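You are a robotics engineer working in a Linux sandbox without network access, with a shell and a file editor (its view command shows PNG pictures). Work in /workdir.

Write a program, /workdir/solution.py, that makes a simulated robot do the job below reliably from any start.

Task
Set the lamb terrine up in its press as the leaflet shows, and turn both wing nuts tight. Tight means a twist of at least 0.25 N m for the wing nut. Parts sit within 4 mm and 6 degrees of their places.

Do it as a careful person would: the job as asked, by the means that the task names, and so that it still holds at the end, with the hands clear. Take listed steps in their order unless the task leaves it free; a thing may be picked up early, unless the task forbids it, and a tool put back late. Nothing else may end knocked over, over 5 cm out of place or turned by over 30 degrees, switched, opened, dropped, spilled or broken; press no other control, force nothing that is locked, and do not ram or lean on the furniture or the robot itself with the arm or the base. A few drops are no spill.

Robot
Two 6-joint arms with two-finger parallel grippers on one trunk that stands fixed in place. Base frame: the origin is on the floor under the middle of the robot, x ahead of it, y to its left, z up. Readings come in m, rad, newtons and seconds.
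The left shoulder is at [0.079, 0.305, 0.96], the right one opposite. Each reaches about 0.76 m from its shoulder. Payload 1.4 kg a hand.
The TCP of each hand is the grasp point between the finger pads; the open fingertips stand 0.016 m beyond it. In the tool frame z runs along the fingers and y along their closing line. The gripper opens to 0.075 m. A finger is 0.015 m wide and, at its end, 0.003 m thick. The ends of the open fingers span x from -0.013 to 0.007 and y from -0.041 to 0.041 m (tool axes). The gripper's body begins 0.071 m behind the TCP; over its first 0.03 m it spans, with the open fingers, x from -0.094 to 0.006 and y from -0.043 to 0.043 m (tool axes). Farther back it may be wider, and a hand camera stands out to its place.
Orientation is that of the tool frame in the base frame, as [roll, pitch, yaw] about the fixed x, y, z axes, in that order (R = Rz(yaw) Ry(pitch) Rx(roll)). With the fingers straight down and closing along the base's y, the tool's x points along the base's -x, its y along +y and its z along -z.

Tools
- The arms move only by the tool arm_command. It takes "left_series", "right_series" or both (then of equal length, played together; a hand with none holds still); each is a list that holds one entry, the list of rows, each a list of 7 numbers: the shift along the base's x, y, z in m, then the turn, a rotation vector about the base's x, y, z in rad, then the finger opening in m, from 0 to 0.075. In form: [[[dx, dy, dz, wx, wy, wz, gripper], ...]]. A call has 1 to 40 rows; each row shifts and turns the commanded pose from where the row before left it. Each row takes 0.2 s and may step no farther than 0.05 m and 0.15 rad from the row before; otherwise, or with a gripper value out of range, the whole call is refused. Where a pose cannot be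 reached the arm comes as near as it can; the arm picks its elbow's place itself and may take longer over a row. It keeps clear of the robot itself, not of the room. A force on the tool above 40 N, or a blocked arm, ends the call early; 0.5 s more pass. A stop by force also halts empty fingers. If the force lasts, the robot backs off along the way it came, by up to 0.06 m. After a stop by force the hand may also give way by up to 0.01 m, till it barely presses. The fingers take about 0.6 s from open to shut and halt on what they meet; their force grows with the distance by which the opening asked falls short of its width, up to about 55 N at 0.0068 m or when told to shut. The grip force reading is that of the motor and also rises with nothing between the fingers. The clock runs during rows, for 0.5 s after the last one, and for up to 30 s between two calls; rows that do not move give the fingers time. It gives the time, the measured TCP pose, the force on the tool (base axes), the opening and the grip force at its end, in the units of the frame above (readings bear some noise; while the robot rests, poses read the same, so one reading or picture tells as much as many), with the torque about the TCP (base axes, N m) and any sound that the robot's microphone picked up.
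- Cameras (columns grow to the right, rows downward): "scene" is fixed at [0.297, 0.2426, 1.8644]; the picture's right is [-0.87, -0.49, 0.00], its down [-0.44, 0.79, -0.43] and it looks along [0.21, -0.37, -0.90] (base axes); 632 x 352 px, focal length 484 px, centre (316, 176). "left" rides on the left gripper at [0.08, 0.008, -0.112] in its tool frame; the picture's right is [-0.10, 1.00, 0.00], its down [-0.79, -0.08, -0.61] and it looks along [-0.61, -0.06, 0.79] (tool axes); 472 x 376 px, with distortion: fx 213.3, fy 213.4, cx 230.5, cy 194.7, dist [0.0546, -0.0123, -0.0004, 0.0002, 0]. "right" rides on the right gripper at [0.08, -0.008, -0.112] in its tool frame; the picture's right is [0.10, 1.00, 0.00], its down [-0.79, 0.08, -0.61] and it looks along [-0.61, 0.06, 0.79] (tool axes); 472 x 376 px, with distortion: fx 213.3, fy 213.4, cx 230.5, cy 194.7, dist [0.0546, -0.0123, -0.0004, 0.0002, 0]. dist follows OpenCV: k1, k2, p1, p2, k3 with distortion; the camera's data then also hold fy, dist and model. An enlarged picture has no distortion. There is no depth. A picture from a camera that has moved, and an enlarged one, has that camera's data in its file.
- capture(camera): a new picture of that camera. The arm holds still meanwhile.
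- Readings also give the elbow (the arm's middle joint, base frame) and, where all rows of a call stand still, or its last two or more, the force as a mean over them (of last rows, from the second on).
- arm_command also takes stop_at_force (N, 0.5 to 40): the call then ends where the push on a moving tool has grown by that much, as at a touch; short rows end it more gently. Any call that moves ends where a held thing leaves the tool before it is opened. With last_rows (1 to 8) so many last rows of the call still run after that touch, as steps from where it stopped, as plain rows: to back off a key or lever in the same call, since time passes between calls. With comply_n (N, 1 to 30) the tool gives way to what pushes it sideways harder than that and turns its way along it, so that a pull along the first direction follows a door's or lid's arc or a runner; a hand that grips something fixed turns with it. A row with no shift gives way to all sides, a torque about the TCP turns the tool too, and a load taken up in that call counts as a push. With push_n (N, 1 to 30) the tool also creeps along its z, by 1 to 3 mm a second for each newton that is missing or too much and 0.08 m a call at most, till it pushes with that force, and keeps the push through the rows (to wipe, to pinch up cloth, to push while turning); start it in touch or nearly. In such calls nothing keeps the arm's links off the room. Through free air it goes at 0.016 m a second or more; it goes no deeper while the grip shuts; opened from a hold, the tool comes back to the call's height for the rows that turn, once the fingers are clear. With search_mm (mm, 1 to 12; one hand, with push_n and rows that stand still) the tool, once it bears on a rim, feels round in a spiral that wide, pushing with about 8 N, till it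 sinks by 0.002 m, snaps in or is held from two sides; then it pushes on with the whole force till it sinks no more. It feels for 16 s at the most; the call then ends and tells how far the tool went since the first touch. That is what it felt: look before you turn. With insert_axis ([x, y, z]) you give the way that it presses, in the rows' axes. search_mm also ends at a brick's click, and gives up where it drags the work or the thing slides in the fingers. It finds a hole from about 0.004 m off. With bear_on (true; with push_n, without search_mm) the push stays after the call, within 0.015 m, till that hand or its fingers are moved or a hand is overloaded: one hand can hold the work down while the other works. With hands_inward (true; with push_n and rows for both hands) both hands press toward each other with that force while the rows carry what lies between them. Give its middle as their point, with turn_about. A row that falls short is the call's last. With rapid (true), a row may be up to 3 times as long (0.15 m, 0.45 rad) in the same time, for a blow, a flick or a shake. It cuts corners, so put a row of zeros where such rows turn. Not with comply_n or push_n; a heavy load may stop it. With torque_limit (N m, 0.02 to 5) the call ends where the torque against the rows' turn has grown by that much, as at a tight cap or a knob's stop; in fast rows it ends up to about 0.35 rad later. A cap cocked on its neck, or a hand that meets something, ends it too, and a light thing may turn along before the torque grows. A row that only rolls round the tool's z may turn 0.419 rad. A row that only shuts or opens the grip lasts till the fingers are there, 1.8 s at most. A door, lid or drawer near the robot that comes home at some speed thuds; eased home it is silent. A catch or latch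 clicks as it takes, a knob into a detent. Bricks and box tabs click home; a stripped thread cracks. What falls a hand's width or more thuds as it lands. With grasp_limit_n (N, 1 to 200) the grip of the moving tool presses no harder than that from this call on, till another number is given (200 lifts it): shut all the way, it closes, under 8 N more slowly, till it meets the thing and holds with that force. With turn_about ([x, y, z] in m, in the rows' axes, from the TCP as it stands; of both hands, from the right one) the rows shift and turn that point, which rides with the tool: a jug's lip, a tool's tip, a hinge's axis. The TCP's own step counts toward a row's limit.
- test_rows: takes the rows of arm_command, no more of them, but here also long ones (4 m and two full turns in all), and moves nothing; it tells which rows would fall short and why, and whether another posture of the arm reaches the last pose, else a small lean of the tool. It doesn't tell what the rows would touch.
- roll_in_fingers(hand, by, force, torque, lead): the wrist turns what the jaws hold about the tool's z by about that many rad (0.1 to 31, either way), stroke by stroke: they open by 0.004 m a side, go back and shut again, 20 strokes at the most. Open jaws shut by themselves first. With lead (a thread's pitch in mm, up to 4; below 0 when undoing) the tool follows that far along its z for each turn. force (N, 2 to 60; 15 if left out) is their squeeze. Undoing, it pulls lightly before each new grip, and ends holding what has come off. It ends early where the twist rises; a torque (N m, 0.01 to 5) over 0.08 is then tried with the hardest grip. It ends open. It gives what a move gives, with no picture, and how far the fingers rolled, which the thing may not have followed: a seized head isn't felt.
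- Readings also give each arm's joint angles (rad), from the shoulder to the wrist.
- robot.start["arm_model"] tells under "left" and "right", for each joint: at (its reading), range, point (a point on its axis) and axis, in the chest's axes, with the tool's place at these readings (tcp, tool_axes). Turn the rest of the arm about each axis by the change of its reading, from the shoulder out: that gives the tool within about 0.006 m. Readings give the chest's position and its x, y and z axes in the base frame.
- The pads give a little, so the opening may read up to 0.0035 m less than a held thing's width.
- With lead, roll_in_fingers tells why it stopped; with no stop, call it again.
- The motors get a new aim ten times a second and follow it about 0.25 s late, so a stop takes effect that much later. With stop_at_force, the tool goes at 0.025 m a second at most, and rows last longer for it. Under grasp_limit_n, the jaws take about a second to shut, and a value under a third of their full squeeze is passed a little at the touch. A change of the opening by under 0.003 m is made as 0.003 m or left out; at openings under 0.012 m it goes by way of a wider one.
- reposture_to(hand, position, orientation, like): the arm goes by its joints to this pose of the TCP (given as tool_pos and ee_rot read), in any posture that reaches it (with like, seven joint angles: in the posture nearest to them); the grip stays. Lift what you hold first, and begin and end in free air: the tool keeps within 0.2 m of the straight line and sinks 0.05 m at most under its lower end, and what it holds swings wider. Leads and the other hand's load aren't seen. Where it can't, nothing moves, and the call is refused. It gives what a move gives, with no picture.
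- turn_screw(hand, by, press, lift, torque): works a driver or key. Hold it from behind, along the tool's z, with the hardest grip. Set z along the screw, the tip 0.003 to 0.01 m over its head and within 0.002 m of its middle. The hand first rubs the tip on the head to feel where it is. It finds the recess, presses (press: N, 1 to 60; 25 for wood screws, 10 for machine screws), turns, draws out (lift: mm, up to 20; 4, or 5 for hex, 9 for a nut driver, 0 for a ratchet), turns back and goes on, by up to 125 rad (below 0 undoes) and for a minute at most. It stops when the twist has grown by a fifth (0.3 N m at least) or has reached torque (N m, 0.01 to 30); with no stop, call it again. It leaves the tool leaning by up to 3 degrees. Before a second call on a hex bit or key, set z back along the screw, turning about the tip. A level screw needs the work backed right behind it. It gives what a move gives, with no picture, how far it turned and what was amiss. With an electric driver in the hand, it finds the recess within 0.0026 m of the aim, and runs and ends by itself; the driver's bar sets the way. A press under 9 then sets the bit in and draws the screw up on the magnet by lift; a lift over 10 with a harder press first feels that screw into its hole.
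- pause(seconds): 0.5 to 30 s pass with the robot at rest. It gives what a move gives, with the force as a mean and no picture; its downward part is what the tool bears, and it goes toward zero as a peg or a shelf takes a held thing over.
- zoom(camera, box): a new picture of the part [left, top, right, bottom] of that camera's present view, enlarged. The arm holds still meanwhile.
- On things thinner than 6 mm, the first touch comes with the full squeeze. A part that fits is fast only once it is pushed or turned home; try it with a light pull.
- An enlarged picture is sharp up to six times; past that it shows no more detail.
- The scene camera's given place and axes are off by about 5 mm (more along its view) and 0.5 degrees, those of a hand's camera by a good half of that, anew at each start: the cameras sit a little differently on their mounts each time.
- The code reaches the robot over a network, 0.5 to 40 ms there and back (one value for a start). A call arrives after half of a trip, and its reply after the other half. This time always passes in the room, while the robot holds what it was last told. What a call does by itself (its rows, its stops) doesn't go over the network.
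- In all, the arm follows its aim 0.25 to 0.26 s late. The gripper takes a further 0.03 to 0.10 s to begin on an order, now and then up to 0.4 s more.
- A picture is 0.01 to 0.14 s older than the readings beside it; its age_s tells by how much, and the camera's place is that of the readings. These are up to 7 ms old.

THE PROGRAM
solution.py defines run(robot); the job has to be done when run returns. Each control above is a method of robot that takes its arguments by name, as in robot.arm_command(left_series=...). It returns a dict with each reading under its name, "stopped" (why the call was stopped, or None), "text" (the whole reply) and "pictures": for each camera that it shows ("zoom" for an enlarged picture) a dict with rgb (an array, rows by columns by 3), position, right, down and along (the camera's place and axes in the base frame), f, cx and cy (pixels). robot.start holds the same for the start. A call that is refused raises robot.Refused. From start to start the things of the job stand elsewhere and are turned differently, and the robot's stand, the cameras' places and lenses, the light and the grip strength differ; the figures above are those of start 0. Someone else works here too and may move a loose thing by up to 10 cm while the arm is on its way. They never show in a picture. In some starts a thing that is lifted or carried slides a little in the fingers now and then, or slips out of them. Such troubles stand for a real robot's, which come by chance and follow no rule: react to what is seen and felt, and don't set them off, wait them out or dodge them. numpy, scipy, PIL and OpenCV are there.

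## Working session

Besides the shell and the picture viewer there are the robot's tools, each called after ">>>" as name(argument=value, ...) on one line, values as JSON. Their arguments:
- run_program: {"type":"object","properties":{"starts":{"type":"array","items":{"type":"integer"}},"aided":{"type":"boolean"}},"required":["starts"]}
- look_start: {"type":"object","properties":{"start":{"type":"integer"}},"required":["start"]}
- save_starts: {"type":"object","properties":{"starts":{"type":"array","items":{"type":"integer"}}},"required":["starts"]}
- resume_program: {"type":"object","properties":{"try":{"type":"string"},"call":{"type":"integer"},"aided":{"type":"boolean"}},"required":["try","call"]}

Start 0 reads:
t: 0.0
left_tool_pos: [0.3066, 0.383, 0.9776]
left_ee_rot: [3.133, 0.0, -3.137]
left_wrist_force: [-0.3, -0.3, 0.2]
left_moment: [0.02, -0.02, -0.04]
left_finger_gap: 0.0751
left_grip_force: 0.0
left_joint angles: [-0.274, 0.112, 0.0, 1.717, 1.311, 1.58, -0.269]
left_elbow: [0.108, 0.3132, 1.2222]
right_tool_pos: [0.1925, -0.523, 0.9815]
right_ee_rot: [-3.124, 0.0, 3.133]
right_wrist_force: [0.3, -0.2, -0.6]
right_moment: [0.02, 0.03, -0.01]
right_finger_gap: 0.0751
right_grip_force: 0.1
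right_joint angles: [-0.895, 0.035, 0.0, 1.784, 1.309, 1.581, -0.888]
right_elbow: [0.0782, -0.323, 1.2238]
chest position: [-0.0001, -0.0, 0.9601]
chest axes: [[1.0, 0.0, 0.0], [0.0, 1.0, 0.0], [0.0, 0.0, 1.0]]
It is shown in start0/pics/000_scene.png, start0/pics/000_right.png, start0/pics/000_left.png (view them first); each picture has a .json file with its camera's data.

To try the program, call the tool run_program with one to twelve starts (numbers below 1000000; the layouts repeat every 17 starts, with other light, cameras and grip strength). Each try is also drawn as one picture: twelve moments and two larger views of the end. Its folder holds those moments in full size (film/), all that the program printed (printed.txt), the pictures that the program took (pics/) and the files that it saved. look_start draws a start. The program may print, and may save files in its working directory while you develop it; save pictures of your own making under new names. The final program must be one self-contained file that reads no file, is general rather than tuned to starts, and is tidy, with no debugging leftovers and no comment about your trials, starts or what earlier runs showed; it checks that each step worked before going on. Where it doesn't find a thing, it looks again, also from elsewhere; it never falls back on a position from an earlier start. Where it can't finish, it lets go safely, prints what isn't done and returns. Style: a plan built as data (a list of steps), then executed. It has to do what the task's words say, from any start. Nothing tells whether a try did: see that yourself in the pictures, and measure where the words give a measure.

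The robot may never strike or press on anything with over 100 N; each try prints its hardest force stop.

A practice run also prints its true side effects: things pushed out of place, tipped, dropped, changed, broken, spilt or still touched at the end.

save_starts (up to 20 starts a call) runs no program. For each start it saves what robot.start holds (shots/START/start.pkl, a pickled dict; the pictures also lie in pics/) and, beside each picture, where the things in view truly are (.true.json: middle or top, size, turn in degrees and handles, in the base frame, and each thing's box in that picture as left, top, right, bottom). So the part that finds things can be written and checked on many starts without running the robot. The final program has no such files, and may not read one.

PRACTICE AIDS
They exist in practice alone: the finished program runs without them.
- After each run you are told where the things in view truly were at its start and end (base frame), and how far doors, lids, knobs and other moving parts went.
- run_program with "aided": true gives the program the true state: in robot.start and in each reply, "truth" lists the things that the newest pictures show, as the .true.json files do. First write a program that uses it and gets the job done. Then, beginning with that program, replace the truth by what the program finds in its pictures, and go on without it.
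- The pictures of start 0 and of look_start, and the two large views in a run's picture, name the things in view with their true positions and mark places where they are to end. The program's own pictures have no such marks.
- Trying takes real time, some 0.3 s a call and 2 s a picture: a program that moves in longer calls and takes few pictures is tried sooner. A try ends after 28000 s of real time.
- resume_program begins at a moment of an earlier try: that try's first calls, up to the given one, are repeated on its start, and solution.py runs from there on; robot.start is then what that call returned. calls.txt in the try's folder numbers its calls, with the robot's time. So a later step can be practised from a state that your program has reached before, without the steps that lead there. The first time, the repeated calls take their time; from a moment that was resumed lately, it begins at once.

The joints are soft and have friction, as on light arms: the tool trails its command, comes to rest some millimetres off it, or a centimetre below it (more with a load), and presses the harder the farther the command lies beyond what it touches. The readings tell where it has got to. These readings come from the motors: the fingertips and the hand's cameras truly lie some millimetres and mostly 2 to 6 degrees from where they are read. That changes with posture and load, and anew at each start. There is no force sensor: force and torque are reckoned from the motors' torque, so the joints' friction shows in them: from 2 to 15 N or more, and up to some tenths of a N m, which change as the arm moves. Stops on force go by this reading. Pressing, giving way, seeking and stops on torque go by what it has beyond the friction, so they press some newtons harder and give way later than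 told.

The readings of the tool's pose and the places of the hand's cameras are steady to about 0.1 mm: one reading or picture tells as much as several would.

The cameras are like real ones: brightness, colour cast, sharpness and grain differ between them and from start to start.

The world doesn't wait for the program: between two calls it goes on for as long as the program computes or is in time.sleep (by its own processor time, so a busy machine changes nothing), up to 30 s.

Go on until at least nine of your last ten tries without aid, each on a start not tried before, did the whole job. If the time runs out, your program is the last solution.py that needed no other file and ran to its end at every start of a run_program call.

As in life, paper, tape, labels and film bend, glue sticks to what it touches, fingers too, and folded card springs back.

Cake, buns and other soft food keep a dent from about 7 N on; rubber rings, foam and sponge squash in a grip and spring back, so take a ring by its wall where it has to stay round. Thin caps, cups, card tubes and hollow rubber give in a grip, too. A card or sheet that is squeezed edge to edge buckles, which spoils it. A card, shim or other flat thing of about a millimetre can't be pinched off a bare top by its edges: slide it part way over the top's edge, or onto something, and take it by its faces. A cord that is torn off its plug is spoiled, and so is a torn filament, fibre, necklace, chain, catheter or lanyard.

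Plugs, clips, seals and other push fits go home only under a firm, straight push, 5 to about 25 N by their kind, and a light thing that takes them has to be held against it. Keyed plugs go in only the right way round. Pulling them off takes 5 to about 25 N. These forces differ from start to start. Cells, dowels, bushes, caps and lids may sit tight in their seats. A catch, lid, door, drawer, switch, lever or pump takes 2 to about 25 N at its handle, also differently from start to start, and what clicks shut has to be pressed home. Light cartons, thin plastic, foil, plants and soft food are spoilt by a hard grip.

```bash
cd /workdir; ls -laR . | head -50; cat start0/pics/*.json; nproc; free -g; python3 -V
```

```text
.:
total 16
drwxr-xr-x  4 agent agent 4096 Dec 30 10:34 .
drwxr-xr-x 22 root  root  4096 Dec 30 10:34 ..
drwxr-xr-x  2 agent agent 4096 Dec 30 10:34 pics
drwxr-xr-x  3 agent agent 4096 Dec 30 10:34 start0

./pics:
total 8
drwxr-xr-x 2 agent agent 4096 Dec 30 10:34 .
drwxr-xr-x 4 agent agent 4096 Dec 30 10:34 ..

./start0:
total 12
drwxr-xr-x 3 agent agent 4096 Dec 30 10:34 .
drwxr-xr-x 4 agent agent 4096 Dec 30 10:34 ..
drwxr-xr-x 2 agent agent 4096 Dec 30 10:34 pics

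./start0/pics:
total 892
drwxr-xr-x 2 agent agent   4096 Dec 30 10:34 .
drwxr-xr-x 3 agent agent   4096 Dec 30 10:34 ..
-rw-r--r-- 1 agent agent    274 Jan  1  1970 000_left.json
-rw-r--r-- 1 agent agent 278714 Jan  1  1970 000_left.png
-rw-r--r-- 1 agent agent    278 Jan  1  1970 000_right.json
-rw-r--r-- 1 agent agent 228025 Jan  1  1970 000_right.png
-rw-r--r-- 1 agent agent    197 Jan  1  1970 000_scene.json
-rw-r--r-- 1 agent agent 379363 Jan  1  1970 000_scene.png
{"position": [0.2267, 0.3889, 1.089], "right": [0.0921, 0.9957, 0.009], "down": [0.7887, -0.0785, 0.6099], "along": [0.6079, -0.049, -0.7925], "f": 213.3, "cx": 230.5, "cy": 194.7, "fy": 213.4, "dist": [0.0546, -0.0123, -0.0004, 0.0002, 0], "model": "radial", "age_s": 0.04}{"position": [0.1128, -0.528, 1.0934], "right": [-0.0907, 0.9957, -0.0163], "down": [0.7882, 0.0818, 0.6099], "along": [0.6086, 0.0425, -0.7923], "f": 213.3, "cx": 230.5, "cy": 194.7, "fy": 213.4, "dist": [0.0546, -0.0123, -0.0004, 0.0002, 0], "model": "radial", "age_s": 0.033}{"position": [0.297, 0.2426, 1.8644], "right": [-0.8713, -0.4907, 0.0], "down": [-0.4435, 0.7874, -0.4281], "along": [0.2101, -0.373, -0.9037], "f": 483.6, "cx": 316.0, "cy": 176.0, "age_s": 0.048}2
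               total        used        free      shared  buff/cache   available
Mem:               3           0           3           0           0           3
Swap:              0           0           0
Python 3.13.15
```

View /workdir/start0/pics/000_scene.png

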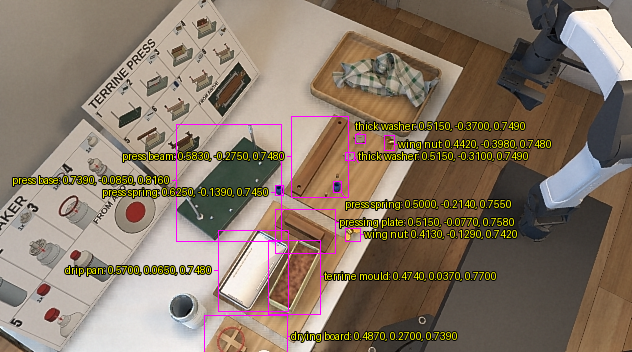

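View /workdir/start0/pics/000_right.png

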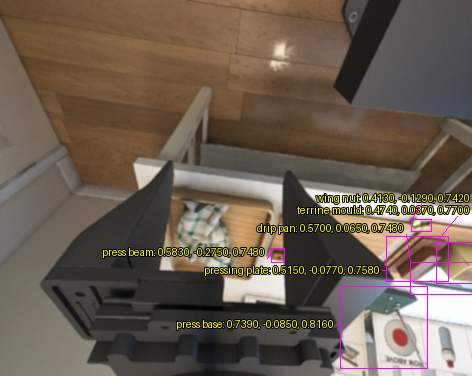

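View /workdir/start0/pics/000_left.png

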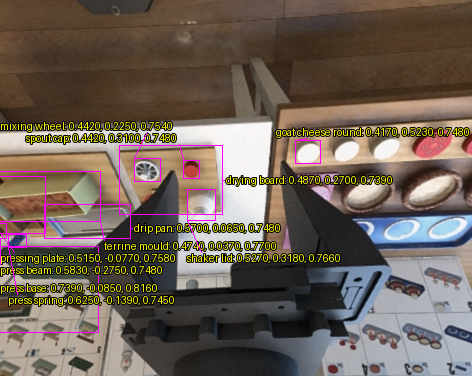

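```bash
cd /workdir; cat > solution.py <<'E'
import numpy as np, cv2, pickle
def run(robot):
    s=robot.start
    print({k:(v if k not in('pictures',) else list(v)) for k,v in s.items()})
    print([m for m in dir(robot) if not m.startswith('_')])
    for b in ([70,0,270,160],[100,20,200,100],[160,0,260,80],[80,80,180,160],[160,60,260,140],[170,115,290,245],[270,105,410,245],[205,195,365,325]):
        r=robot.zoom(camera="scene",box=b)
        p=r['pictures']['zoom']
        print({k:(v if k!='rgb' else v.shape) for k,v in p.items()})
    print(r['text'])
E
```

```text
(no output)
```

>>> run_program(starts=[0], aided=true)

```text
start 0: the program ran to its end; ended at 0 s after 8 calls; force stops 0; side effects: none; picture: runs/001_start0/film.png
truly, at the start (base frame, m): press base middle [0.739, -0.085, 0.816], turned -97.0 degrees; drip pan middle [0.57, 0.065, 0.748], turned -90.0 degrees; terrine mould middle [0.474, 0.037, 0.77], turned 93.0 degrees; pressing plate middle [0.515, -0.077, 0.758], turned 0.0 degrees; press beam middle [0.583, -0.275, 0.748], turned -90.0 degrees; press spring middle [0.625, -0.139, 0.745], turned -56.0 degrees; thick washer middle [0.515, -0.31, 0.749], turned 90.0 degrees; press spring middle [0.5, -0.214, 0.755], turned -15.0 degrees; thick washer middle [0.515, -0.37, 0.749], turned 90.0 degrees; wing nut middle [0.413, -0.129, 0.742], turned -114.0 degrees; wing nut middle [0.442, -0.398, 0.748], turned 125.0 degrees; spout cap middle [0.442, 0.31, 0.748], turned 90.0 degrees; goat cheese round middle [0.417, 0.523, 0.748], turned 90.0 degrees; mixing wheel middle [0.442, 0.225, 0.754], turned 90.0 degrees; shaker lid middle [0.527, 0.318, 0.766], turned 90.0 degrees; drying board middle [0.487, 0.27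, 0.739], turned -90.0 degrees
truly, at the end (base frame, m): press base middle [0.739, -0.085, 0.816], turned -97.0 degrees; drip pan middle [0.57, 0.065, 0.748], turned -90.0 degrees; terrine mould middle [0.474, 0.037, 0.77], turned 93.0 degrees; pressing plate middle [0.515, -0.077, 0.758], turned 0.0 degrees; press beam middle [0.583, -0.275, 0.748], turned -90.0 degrees; press spring middle [0.625, -0.139, 0.745], turned -56.0 degrees; thick washer middle [0.515, -0.31, 0.749], turned 90.0 degrees; press spring middle [0.5, -0.214, 0.755], turned -15.0 degrees; thick washer middle [0.515, -0.37, 0.749], turned 90.0 degrees; wing nut middle [0.413, -0.129, 0.742], turned -114.0 degrees; wing nut middle [0.442, -0.398, 0.748], turned 125.0 degrees; spout cap middle [0.442, 0.31, 0.748], turned 90.0 degrees; goat cheese round middle [0.417, 0.523, 0.748], turned 90.0 degrees; mixing wheel middle [0.442, 0.225, 0.754], turned 90.0 degrees; shaker lid middle [0.527, 0.318, 0.766], turned 90.0 degrees; drying board middle [0.487, 0.27, 0.739], turned -90.0 degrees
0.5212, 0.1524]], 'axis': [[0.0, 0.0, 1.0], [0.7807, 0.6249, 0.0], [0.0, 0.0, 0.0], [0.7807, 0.6249, 0.0], [0.7807, 0.6249, 0.0], [-0.6249, 0.7806, -0.0131], [-0.0001, -0.0169, -0.9999]], 'slides': [False, False, False, False, False, False, False], 'tcp': [0.1926, -0.5231, 0.0214], 'tool_axes': [[-1.0, 0.008, 0.0], [0.008, 0.9998, -0.0169], [-0.0001, -0.0169, -0.9999]]}}}
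['Refused', 'start']
{'position': array([0.297 , 0.2426, 1.8644]), 'right': array([-0.8713, -0.4907,  0.    ]), 'down': array([-0.4435,  0.7874, -0.4281]), 'along': array([ 0.2101, -0.373 , -0.9037]), 'f': 1063.8, 'cx': 637.2, 'cy': 387.2, 'age_s': 0.044, 'rgb': (352, 632, 3)}
{'position': array([0.297 , 0.2426, 1.8644]), 'right': array([-0.8713, -0.4907,  0.    ]), 'down': array([-0.4435,  0.7874, -0.4281]), 'along': array([ 0.2101, -0.373 , -0.9037]), 'f': 2127.6, 'cx': 1046.4, 'cy': 686.4, 'age_s': 0.031, 'rgb': (352, 632, 3)}
{'position': array([0.297 , 0.2426, 1.8644]), 'right': array([-0.8713, -0.4907,  0.    ]), 'down': array([-0.4435,  0.7874, -0.4281]), 'along': array([ 0.2101, -0.373 , -0.9037]), 'f': 2127.6, 'cx': 782.4, 'cy': 774.4, 'age_s': 0.018, 'rgb': (352, 632, 3)}
{'position': array([0.297 , 0.2426, 1.8644]), 'right': array([-0.8713, -0.4907,  0.    ]), 'down': array([-0.4435,  0.7874, -0.4281]), 'along': array([ 0.2101, -0.373 , -0.9037]), 'f': 2127.6, 'cx': 1134.4, 'cy': 422.4, 'age_s': 0.038, 'rgb': (352, 632, 3)}
{'position': array([0.297 , 0.2426, 1.8644]), 'right': array([-0.8713, -0.4907,  0.    ]), 'down': array([-0.4435,  0.7874, -0.4281]), 'along': array([ 0.2101, -0.373 , -0.9037]), 'f': 2127.6, 'cx': 782.4, 'cy': 510.4, 'age_s': 0.024, 'rgb': (352, 632, 3)}
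{'position': array([0.297 , 0.2426, 1.8644]), 'right': array([-0.8713, -0.4907,  0.    ]), 'down': array([-0.4435,  0.7874, -0.4281]), 'along': array([ 0.2101, -0.373 , -0.9037]), 'f': 1309.3, 'cx': 548.9, 'cy': 165.2, 'age_s': 0.021, 'rgb': (352, 632, 3)}
{'position': array([0.297 , 0.2426, 1.8644]), 'right': array([-0.8713, -0.4907,  0.    ]), 'down': array([-0.4435,  0.7874, -0.4281]), 'along': array([ 0.2101, -0.373 , -0.9037]), 'f': 1215.8, 'cx': 255.7, 'cy': 178.5, 'age_s': 0.031, 'rgb': (352, 632, 3)}
{'position': array([0.297 , 0.2426, 1.8644]), 'right': array([-0.8713, -0.4907,  0.    ]), 'down': array([-0.4435,  0.7874, -0.4281]), 'along': array([ 0.2101, -0.373 , -0.9037]), 'f': 1309.3, 'cx': 399.9, 'cy': -51.4, 'age_s': 0.018, 'rgb': (352, 632, 3)}
2.71 times; it has an f, cx and cy of its own
```

>>> save_starts(starts=[0,1,2,3,4,5,6,7,8,9,10,11,12,13,14,15,16])

```text
shots/0: start.pkl, pics/000_scene.true.json, pics/000_right.true.json, pics/000_left.true.json
shots/1: start.pkl, pics/000_scene.true.json, pics/000_right.true.json, pics/000_left.true.json
shots/2: start.pkl, pics/000_scene.true.json, pics/000_right.true.json, pics/000_left.true.json
shots/3: start.pkl, pics/000_scene.true.json, pics/000_right.true.json, pics/000_left.true.json
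shots/4: start.pkl, pics/000_scene.true.json, pics/000_right.true.json, pics/000_left.true.json
shots/5: start.pkl, pics/000_scene.true.json, pics/000_right.true.json, pics/000_left.true.json
shots/6: start.pkl, pics/000_scene.true.json, pics/000_right.true.json, pics/000_left.true.json
shots/7: start.pkl, pics/000_scene.true.json, pics/000_right.true.json, pics/000_left.true.json
shots/8: start.pkl, pics/000_scene.true.json, pics/000_right.true.json, pics/000_left.true.json
shots/9: start.pkl, pics/000_scene.true.json, pics/000_right.true.json, pics/000_left.true.json
shots/10: start.pkl, pics/000_scene.true.json, pics/000_right.true.json, pics/000_left.true.json
shots/11: start.pkl, pics/000_scene.true.json, pics/000_right.true.json, pics/000_left.true.json
shots/12: start.pkl, pics/000_scene.true.json, pics/000_right.true.json, pics/000_left.true.json
shots/13: start.pkl, pics/000_scene.true.json, pics/000_right.true.json, pics/000_left.true.json
shots/14: start.pkl, pics/000_scene.true.json, pics/000_right.true.json, pics/000_left.true.json
shots/15: start.pkl, pics/000_scene.true.json, pics/000_right.true.json, pics/000_left.true.json
shots/16: start.pkl, pics/000_scene.true.json, pics/000_right.true.json, pics/000_left.true.json
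```

```bash
cd /workdir; ls -R runs/001_start0; cat runs/001_start0/printed.txt; cat runs/001_start0/calls.txt; cat shots/0/pics/000_scene.true.json
```

```text
runs/001_start0:
calls.txt
film
film.png
pics
printed.txt
solution.py

runs/001_start0/film:
00_0s.png
01_0s.png
02_0s.png
03_0s.png
04_0s.png
05_0s.png
06_0s.png
07_0s.png
08_0s.png
09_0s.png
10_0s.png
11_0s.png

runs/001_start0/pics:
000_left.json
000_left.png
000_right.json
000_right.png
000_scene.json
000_scene.png
001_zoom.json
001_zoom.png
002_zoom.json
002_zoom.png
003_zoom.json
003_zoom.png
004_zoom.json
004_zoom.png
005_zoom.json
005_zoom.png
006_zoom.json
006_zoom.png
007_zoom.json
007_zoom.png
008_zoom.json
008_zoom.png
{'stopped': None, 'text': 't: 0.0\nleft_tool_pos: [0.3066, 0.383, 0.9776]\nleft_ee_rot: [3.133, 0.0, -3.137]\nleft_wrist_force: [-0.3, -0.3, 0.2]\nleft_moment: [0.02, -0.02, -0.04]\nleft_finger_gap: 0.0751\nleft_grip_force: 0.0\nleft_joint angles: [-0.274, 0.112, 0.0, 1.717, 1.311, 1.58, -0.269]\nleft_elbow: [0.108, 0.3132, 1.2222]\nright_tool_pos: [0.1925, -0.523, 0.9815]\nright_ee_rot: [-3.124, 0.0, 3.133]\nright_wrist_force: [0.3, -0.2, -0.6]\nright_moment: [0.02, 0.03, -0.01]\nright_finger_gap: 0.0751\nright_grip_force: 0.1\nright_joint angles: [-0.895, 0.035, 0.0, 1.784, 1.309, 1.581, -0.888]\nright_elbow: [0.0782, -0.323, 1.2238]\nchest position: [-0.0001, -0.0, 0.9601]\nchest axes: [[1.0, 0.0, 0.0], [0.0, 1.0, 0.0], [0.0, 0.0, 1.0]]', 't': 0.0, 'left_tool_pos': [0.3066, 0.383, 0.9776], 'left_ee_rot': [3.133, 0.0, -3.137], 'left_wrist_force': [-0.3, -0.3, 0.2], 'left_moment': [0.02, -0.02, -0.04], 'left_finger_gap': 0.0751, 'left_grip_force': 0.0, 'left_joint angles': [-0.274, 0.112, 0.0, 1.717, 1.311, 1.58, -0.269], 'left_elbow': [0.108, 0.3132, 1.2222], 'right_tool_pos': [0.1925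, -0.523, 0.9815], 'right_ee_rot': [-3.124, 0.0, 3.133], 'right_wrist_force': [0.3, -0.2, -0.6], 'right_moment': [0.02, 0.03, -0.01], 'right_finger_gap': 0.0751, 'right_grip_force': 0.1, 'right_joint angles': [-0.895, 0.035, 0.0, 1.784, 1.309, 1.581, -0.888], 'right_elbow': [0.0782, -0.323, 1.2238], 'chest position': [-0.0001, -0.0, 0.9601], 'chest axes': [[1.0, 0.0, 0.0], [0.0, 1.0, 0.0], [0.0, 0.0, 1.0]], 'truth': [{'name': 'press base', 'centre': [0.739, -0.085, 0.816], 'size': [0.26, 0.125, 0.172], 'yaw': -97.0, 'tilt': 0, 'foot_top_z': [0.73, 0.902]}, {'name': 'drip pan', 'centre': [0.57, 0.065, 0.748], 'size': [0.175, 0.089, 0.016], 'yaw': -90.0, 'tilt': 0, 'foot_top_z': [0.74, 0.756]}, {'name': 'terrine mould', 'centre': [0.474, 0.037, 0.77], 'size': [0.15, 0.058, 0.06], 'yaw': 93.0, 'tilt': 0, 'foot_top_z': [0.74, 0.8]}, {'name': 'pressing plate', 'centre': [0.515, -0.077, 0.758], 'size': [0.142, 0.05, 0.036], 'yaw': 0.0, 'tilt': 0, 'foot_top_z': [0.74, 0.776]}, {'name': 'press beam', 'centre': [0.583, -0.275, 0.748], 'size': [0.25, 0.03, 0.016], 'yaw': -90.0, 'tilt': 0, 'foot_top_z': [0.74, 0.756]}, {'name': 'press spring', 'centre': [0.625, -0.139, 0.745], 'size': [0.019, 0.018, 0.03], 'yaw': -56.0, 'tilt': 0, 'foot_top_z': [0.73, 0.76]}, {'name': 'thick washer', 'centre': [0.515, -0.31, 0.749], 'size': [0.025, 0.024, 0.003], 'yaw': 90.0, 'tilt': 0, 'foot_top_z': [0.748, 0.751]}, {'name': 'press spring', 'centre': [0.5, -0.214, 0.755], 'size': [0.019, 0.018, 0.03], 'yaw': -15.0, 'tilt': 0, 'foot_top_z': [0.74, 0.77]}, {'name': 'thick washer', 'centre': [0.515, -0.37, 0.749], 'size': [0.025, 0.024, 0.003], 'yaw': 90.0, 'tilt': 0, 'foot_top_z': [0.748, 0.751]}, {'name': 'wing nut', 'centre': [0.413, -0.129, 0.742], 'size': [0.043, 0.016, 0.02], 'yaw': -114.0, 'tilt':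 90, 'foot_top_z': [0.734, 0.75]}, {'name': 'wing nut', 'centre': [0.442, -0.398, 0.748], 'size': [0.043, 0.016, 0.02], 'yaw': 125.0, 'tilt': 90, 'foot_top_z': [0.74, 0.756]}, {'name': 'spout cap', 'centre': [0.442, 0.31, 0.748], 'size': [0.029, 0.029, 0.017], 'yaw': 90.0, 'tilt': 0, 'foot_top_z': [0.74, 0.757]}, {'name': 'goat cheese round', 'centre': [0.417, 0.523, 0.748], 'size': [0.04, 0.04, 0.016], 'yaw': 90.0, 'tilt': 0, 'foot_top_z': [0.74, 0.756]}, {'name': 'mixing wheel', 'centre': [0.442, 0.225, 0.754], 'size': [0.046, 0.044, 0.028], 'yaw': 90.0, 'tilt': 0, 'foot_top_z': [0.74, 0.768]}, {'name': 'shaker lid', 'centre': [0.527, 0.318, 0.766], 'size': [0.06, 0.06, 0.053], 'yaw': 90.0, 'tilt': 0, 'foot_top_z': [0.74, 0.793]}, {'name': 'drying board', 'centre': [0.487, 0.27, 0.739], 'size': [0.175, 0.165, 0.018], 'yaw': -90.0, 'tilt': 0, 'foot_top_z': [0.73, 0.748]}], 'pictures': ['scene', 'right', 'left'], 'arm_model': {'left': {'at': [-0.27349, 0.11222, 0.0, 1.71723, 1.31057, 1.5797, -0.26913], 'range': [[-2.58309, 3.01942], [-1.53589, 2.05949], [0.0, 0.0], [0.03491, 3.05433], [-1.53589, 1.53589], [0.03491, 3.10669], [-2.05949, 2.05949]], 'point': [[0.06, 0.3, -0.0409], [0.0793, 0.3054, 0.0], [0.0793, 0.3054, 0.0], [0.1077, 0.3134, 0.2623], [0.3505, 0.3815, 0.2577], [0.3887, 0.3922, 0.1837], [0.3506, 0.3819, 0.1484]], 'axis': [[0.0, 0.0, -1.0], [-0.2702, 0.9628, 0.0], [0.0, 0.0, 0.0], [-0.2702, 0.9628, 0.0], [-0.2702, 0.9628, 0.0], [0.9628, 0.2702, 0.0016], [0.0008, -0.0091, 1.0]], 'slides': [False, False, False, False, False, False, False], 'tcp': [0.3065, 0.3829, 0.0174], 'tool_axes': [[-1.0, -0.0045, 0.0008], [-0.0045, 1.0, 0.0091], [-0.0008, 0.0091, -1.0]]}, 'right': {'at': [-0.8957, 0.0356, 0.0, 1.78373, 1.309, 1.58144, -0.88785], 'range': [[-2.58309, 3.01942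], [-1.53589, 2.05949], [0.0, 0.0], [0.03491, 3.05433], [-1.53589, 1.53589], [0.03491, 3.10669], [-2.05949, 2.05949]], 'point': [[0.06, -0.3, -0.0409], [0.0725, -0.3156, 0.0], [0.0725, -0.3156, 0.0], [0.0784, -0.323, 0.2638], [0.236, -0.5199, 0.2617], [0.2613, -0.5515, 0.1882], [0.2366, -0.5212, 0.1524]], 'axis': [[0.0, 0.0, 1.0], [0.7807, 0.6249, 0.0], [0.0, 0.0, 0.0], [0.7807, 0.6249, 0.0], [0.7807, 0.6249, 0.0], [-0.6249, 0.7806, -0.0131], [-0.0001, -0.0169, -0.9999]], 'slides': [False, False, False, False, False, False, False], 'tcp': [0.1926, -0.5231, 0.0214], 'tool_axes': [[-1.0, 0.008, 0.0], [0.008, 0.9998, -0.0169], [-0.0001, -0.0169, -0.9999]]}}}
['Refused', 'start']
{'position': array([0.297 , 0.2426, 1.8644]), 'right': array([-0.8713, -0.4907,  0.    ]), 'down': array([-0.4435,  0.7874, -0.4281]), 'along': array([ 0.2101, -0.373 , -0.9037]), 'f': 1063.8, 'cx': 637.2, 'cy': 387.2, 'age_s': 0.044, 'rgb': (352, 632, 3)}
{'position': array([0.297 , 0.2426, 1.8644]), 'right': array([-0.8713, -0.4907,  0.    ]), 'down': array([-0.4435,  0.7874, -0.4281]), 'along': array([ 0.2101, -0.373 , -0.9037]), 'f': 2127.6, 'cx': 1046.4, 'cy': 686.4, 'age_s': 0.031, 'rgb': (352, 632, 3)}
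{'position': array([0.297 , 0.2426, 1.8644]), 'right': array([-0.8713, -0.4907,  0.    ]), 'down': array([-0.4435,  0.7874, -0.4281]), 'along': array([ 0.2101, -0.373 , -0.9037]), 'f': 2127.6, 'cx': 782.4, 'cy': 774.4, 'age_s': 0.018, 'rgb': (352, 632, 3)}
{'position': array([0.297 , 0.2426, 1.8644]), 'right': array([-0.8713, -0.4907,  0.    ]), 'down': array([-0.4435,  0.7874, -0.4281]), 'along': array([ 0.2101, -0.373 , -0.9037]), 'f': 2127.6, 'cx': 1134.4, 'cy': 422.4, 'age_s': 0.038, 'rgb': (352, 632, 3)}
{'position': array([0.297 , 0.2426, 1.8644]), 'right': array([-0.8713, -0.4907,  0.    ]), 'down': array([-0.4435,  0.7874, -0.4281]), 'along': array([ 0.2101, -0.373 , -0.9037]), 'f': 2127.6, 'cx': 782.4, 'cy': 510.4, 'age_s': 0.024, 'rgb': (352, 632, 3)}
{'position': array([0.297 , 0.2426, 1.8644]), 'right': array([-0.8713, -0.4907,  0.    ]), 'down': array([-0.4435,  0.7874, -0.4281]), 'along': array([ 0.2101, -0.373 , -0.9037]), 'f': 1309.3, 'cx': 548.9, 'cy': 165.2, 'age_s': 0.021, 'rgb': (352, 632, 3)}
{'position': array([0.297 , 0.2426, 1.8644]), 'right': array([-0.8713, -0.4907,  0.    ]), 'down': array([-0.4435,  0.7874, -0.4281]), 'along': array([ 0.2101, -0.373 , -0.9037]), 'f': 1215.8, 'cx': 255.7, 'cy': 178.5, 'age_s': 0.031, 'rgb': (352, 632, 3)}
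{'position': array([0.297 , 0.2426, 1.8644]), 'right': array([-0.8713, -0.4907,  0.    ]), 'down': array([-0.4435,  0.7874, -0.4281]), 'along': array([ 0.2101, -0.373 , -0.9037]), 'f': 1309.3, 'cx': 399.9, 'cy': -51.4, 'age_s': 0.018, 'rgb': (352, 632, 3)}
2.71 times; it has an f, cx and cy of its own
1 0.0 s zoom
2 0.1 s zoom
3 0.1 s zoom
4 0.1 s zoom
5 0.1 s zoom
6 0.1 s zoom
7 0.1 s zoom
8 0.2 s zoom
{"time_s": 0.0, "things": [{"name": "press base", "centre": [0.739, -0.085, 0.816], "size": [0.26, 0.125, 0.172], "yaw": -97.0, "tilt": 0, "foot_top_z": [0.73, 0.902], "box": [176, 124, 281, 241]}, {"name": "drip pan", "centre": [0.57, 0.065, 0.748], "size": [0.175, 0.089, 0.016], "yaw": -90.0, "tilt": 0, "foot_top_z": [0.74, 0.756], "box": [218, 230, 288, 311]}, {"name": "terrine mould", "centre": [0.474, 0.037, 0.77], "size": [0.15, 0.058, 0.06], "yaw": 93.0, "tilt": 0, "foot_top_z": [0.74, 0.8], "box": [268, 240, 320, 314]}, {"name": "pressing plate", "centre": [0.515, -0.077, 0.758], "size": [0.142, 0.05, 0.036], "yaw": 0.0, "tilt": 0, "foot_top_z": [0.74, 0.776], "box": [275, 209, 335, 253]}, {"name": "press beam", "centre": [0.583, -0.275, 0.748], "size": [0.25, 0.03, 0.016], "yaw": -90.0, "tilt": 0, "foot_top_z": [0.74, 0.756], "box": [291, 116, 348, 197]}, {"name": "press spring", "centre": [0.625, -0.139, 0.745], "size": [0.019, 0.018, 0.03], "yaw": -56.0, "tilt": 0, "foot_top_z": [0.73, 0.76], "box": [275, 185, 283, 195]}, {"name": "thick washer", "centre": [0.515, -0.31, 0.749], "size": [0.025, 0.024, 0.003], "yaw": 90.0, "tilt": 0, "foot_top_z": [0.748, 0.751], "box": [345, 152, 354, 160]}, {"name": "press spring", "centre": [0.5, -0.214, 0.755], "size": [0.019, 0.018, 0.03], "yaw": -15.0, "tilt": 0, "foot_top_z": [0.74, 0.77], "box": [333, 181, 341, 192]}, {"name":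 "thick washer", "centre": [0.515, -0.37, 0.749], "size": [0.025, 0.024, 0.003], "yaw": 90.0, "tilt": 0, "foot_top_z": [0.748, 0.751], "box": [355, 134, 365, 143]}, {"name": "wing nut", "centre": [0.413, -0.129, 0.742], "size": [0.043, 0.016, 0.02], "yaw": -114.0, "tilt": 90, "foot_top_z": [0.734, 0.75], "box": [345, 228, 360, 241]}, {"name": "wing nut", "centre": [0.442, -0.398, 0.748], "size": [0.043, 0.016, 0.02], "yaw": 125.0, "tilt": 90, "foot_top_z": [0.74, 0.756], "box": [384, 135, 394, 150]}, {"name": "spout cap", "centre": [0.442, 0.31, 0.748], "size": [0.029, 0.029, 0.017], "yaw": 90.0, "tilt": 0, "foot_top_z": [0.74, 0.757]}, {"name": "goat cheese round", "centre": [0.417, 0.523, 0.748], "size": [0.04, 0.04, 0.016], "yaw": 90.0, "tilt": 0, "foot_top_z": [0.74, 0.756]}, {"name": "mixing wheel", "centre": [0.442, 0.225, 0.754], "size": [0.046, 0.044, 0.028], "yaw": 90.0, "tilt": 0, "foot_top_z": [0.74, 0.768]}, {"name": "shaker lid", "centre": [0.527, 0.318, 0.766], "size": [0.06, 0.06, 0.053], "yaw": 90.0, "tilt": 0, "foot_top_z": [0.74, 0.793]}, {"name": "drying board", "centre": [0.487, 0.27, 0.739], "size": [0.175, 0.165, 0.018], "yaw": -90.0, "tilt": 0, "foot_top_z": [0.73, 0.748], "box": [204, 315, 287, 352]}]}
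```

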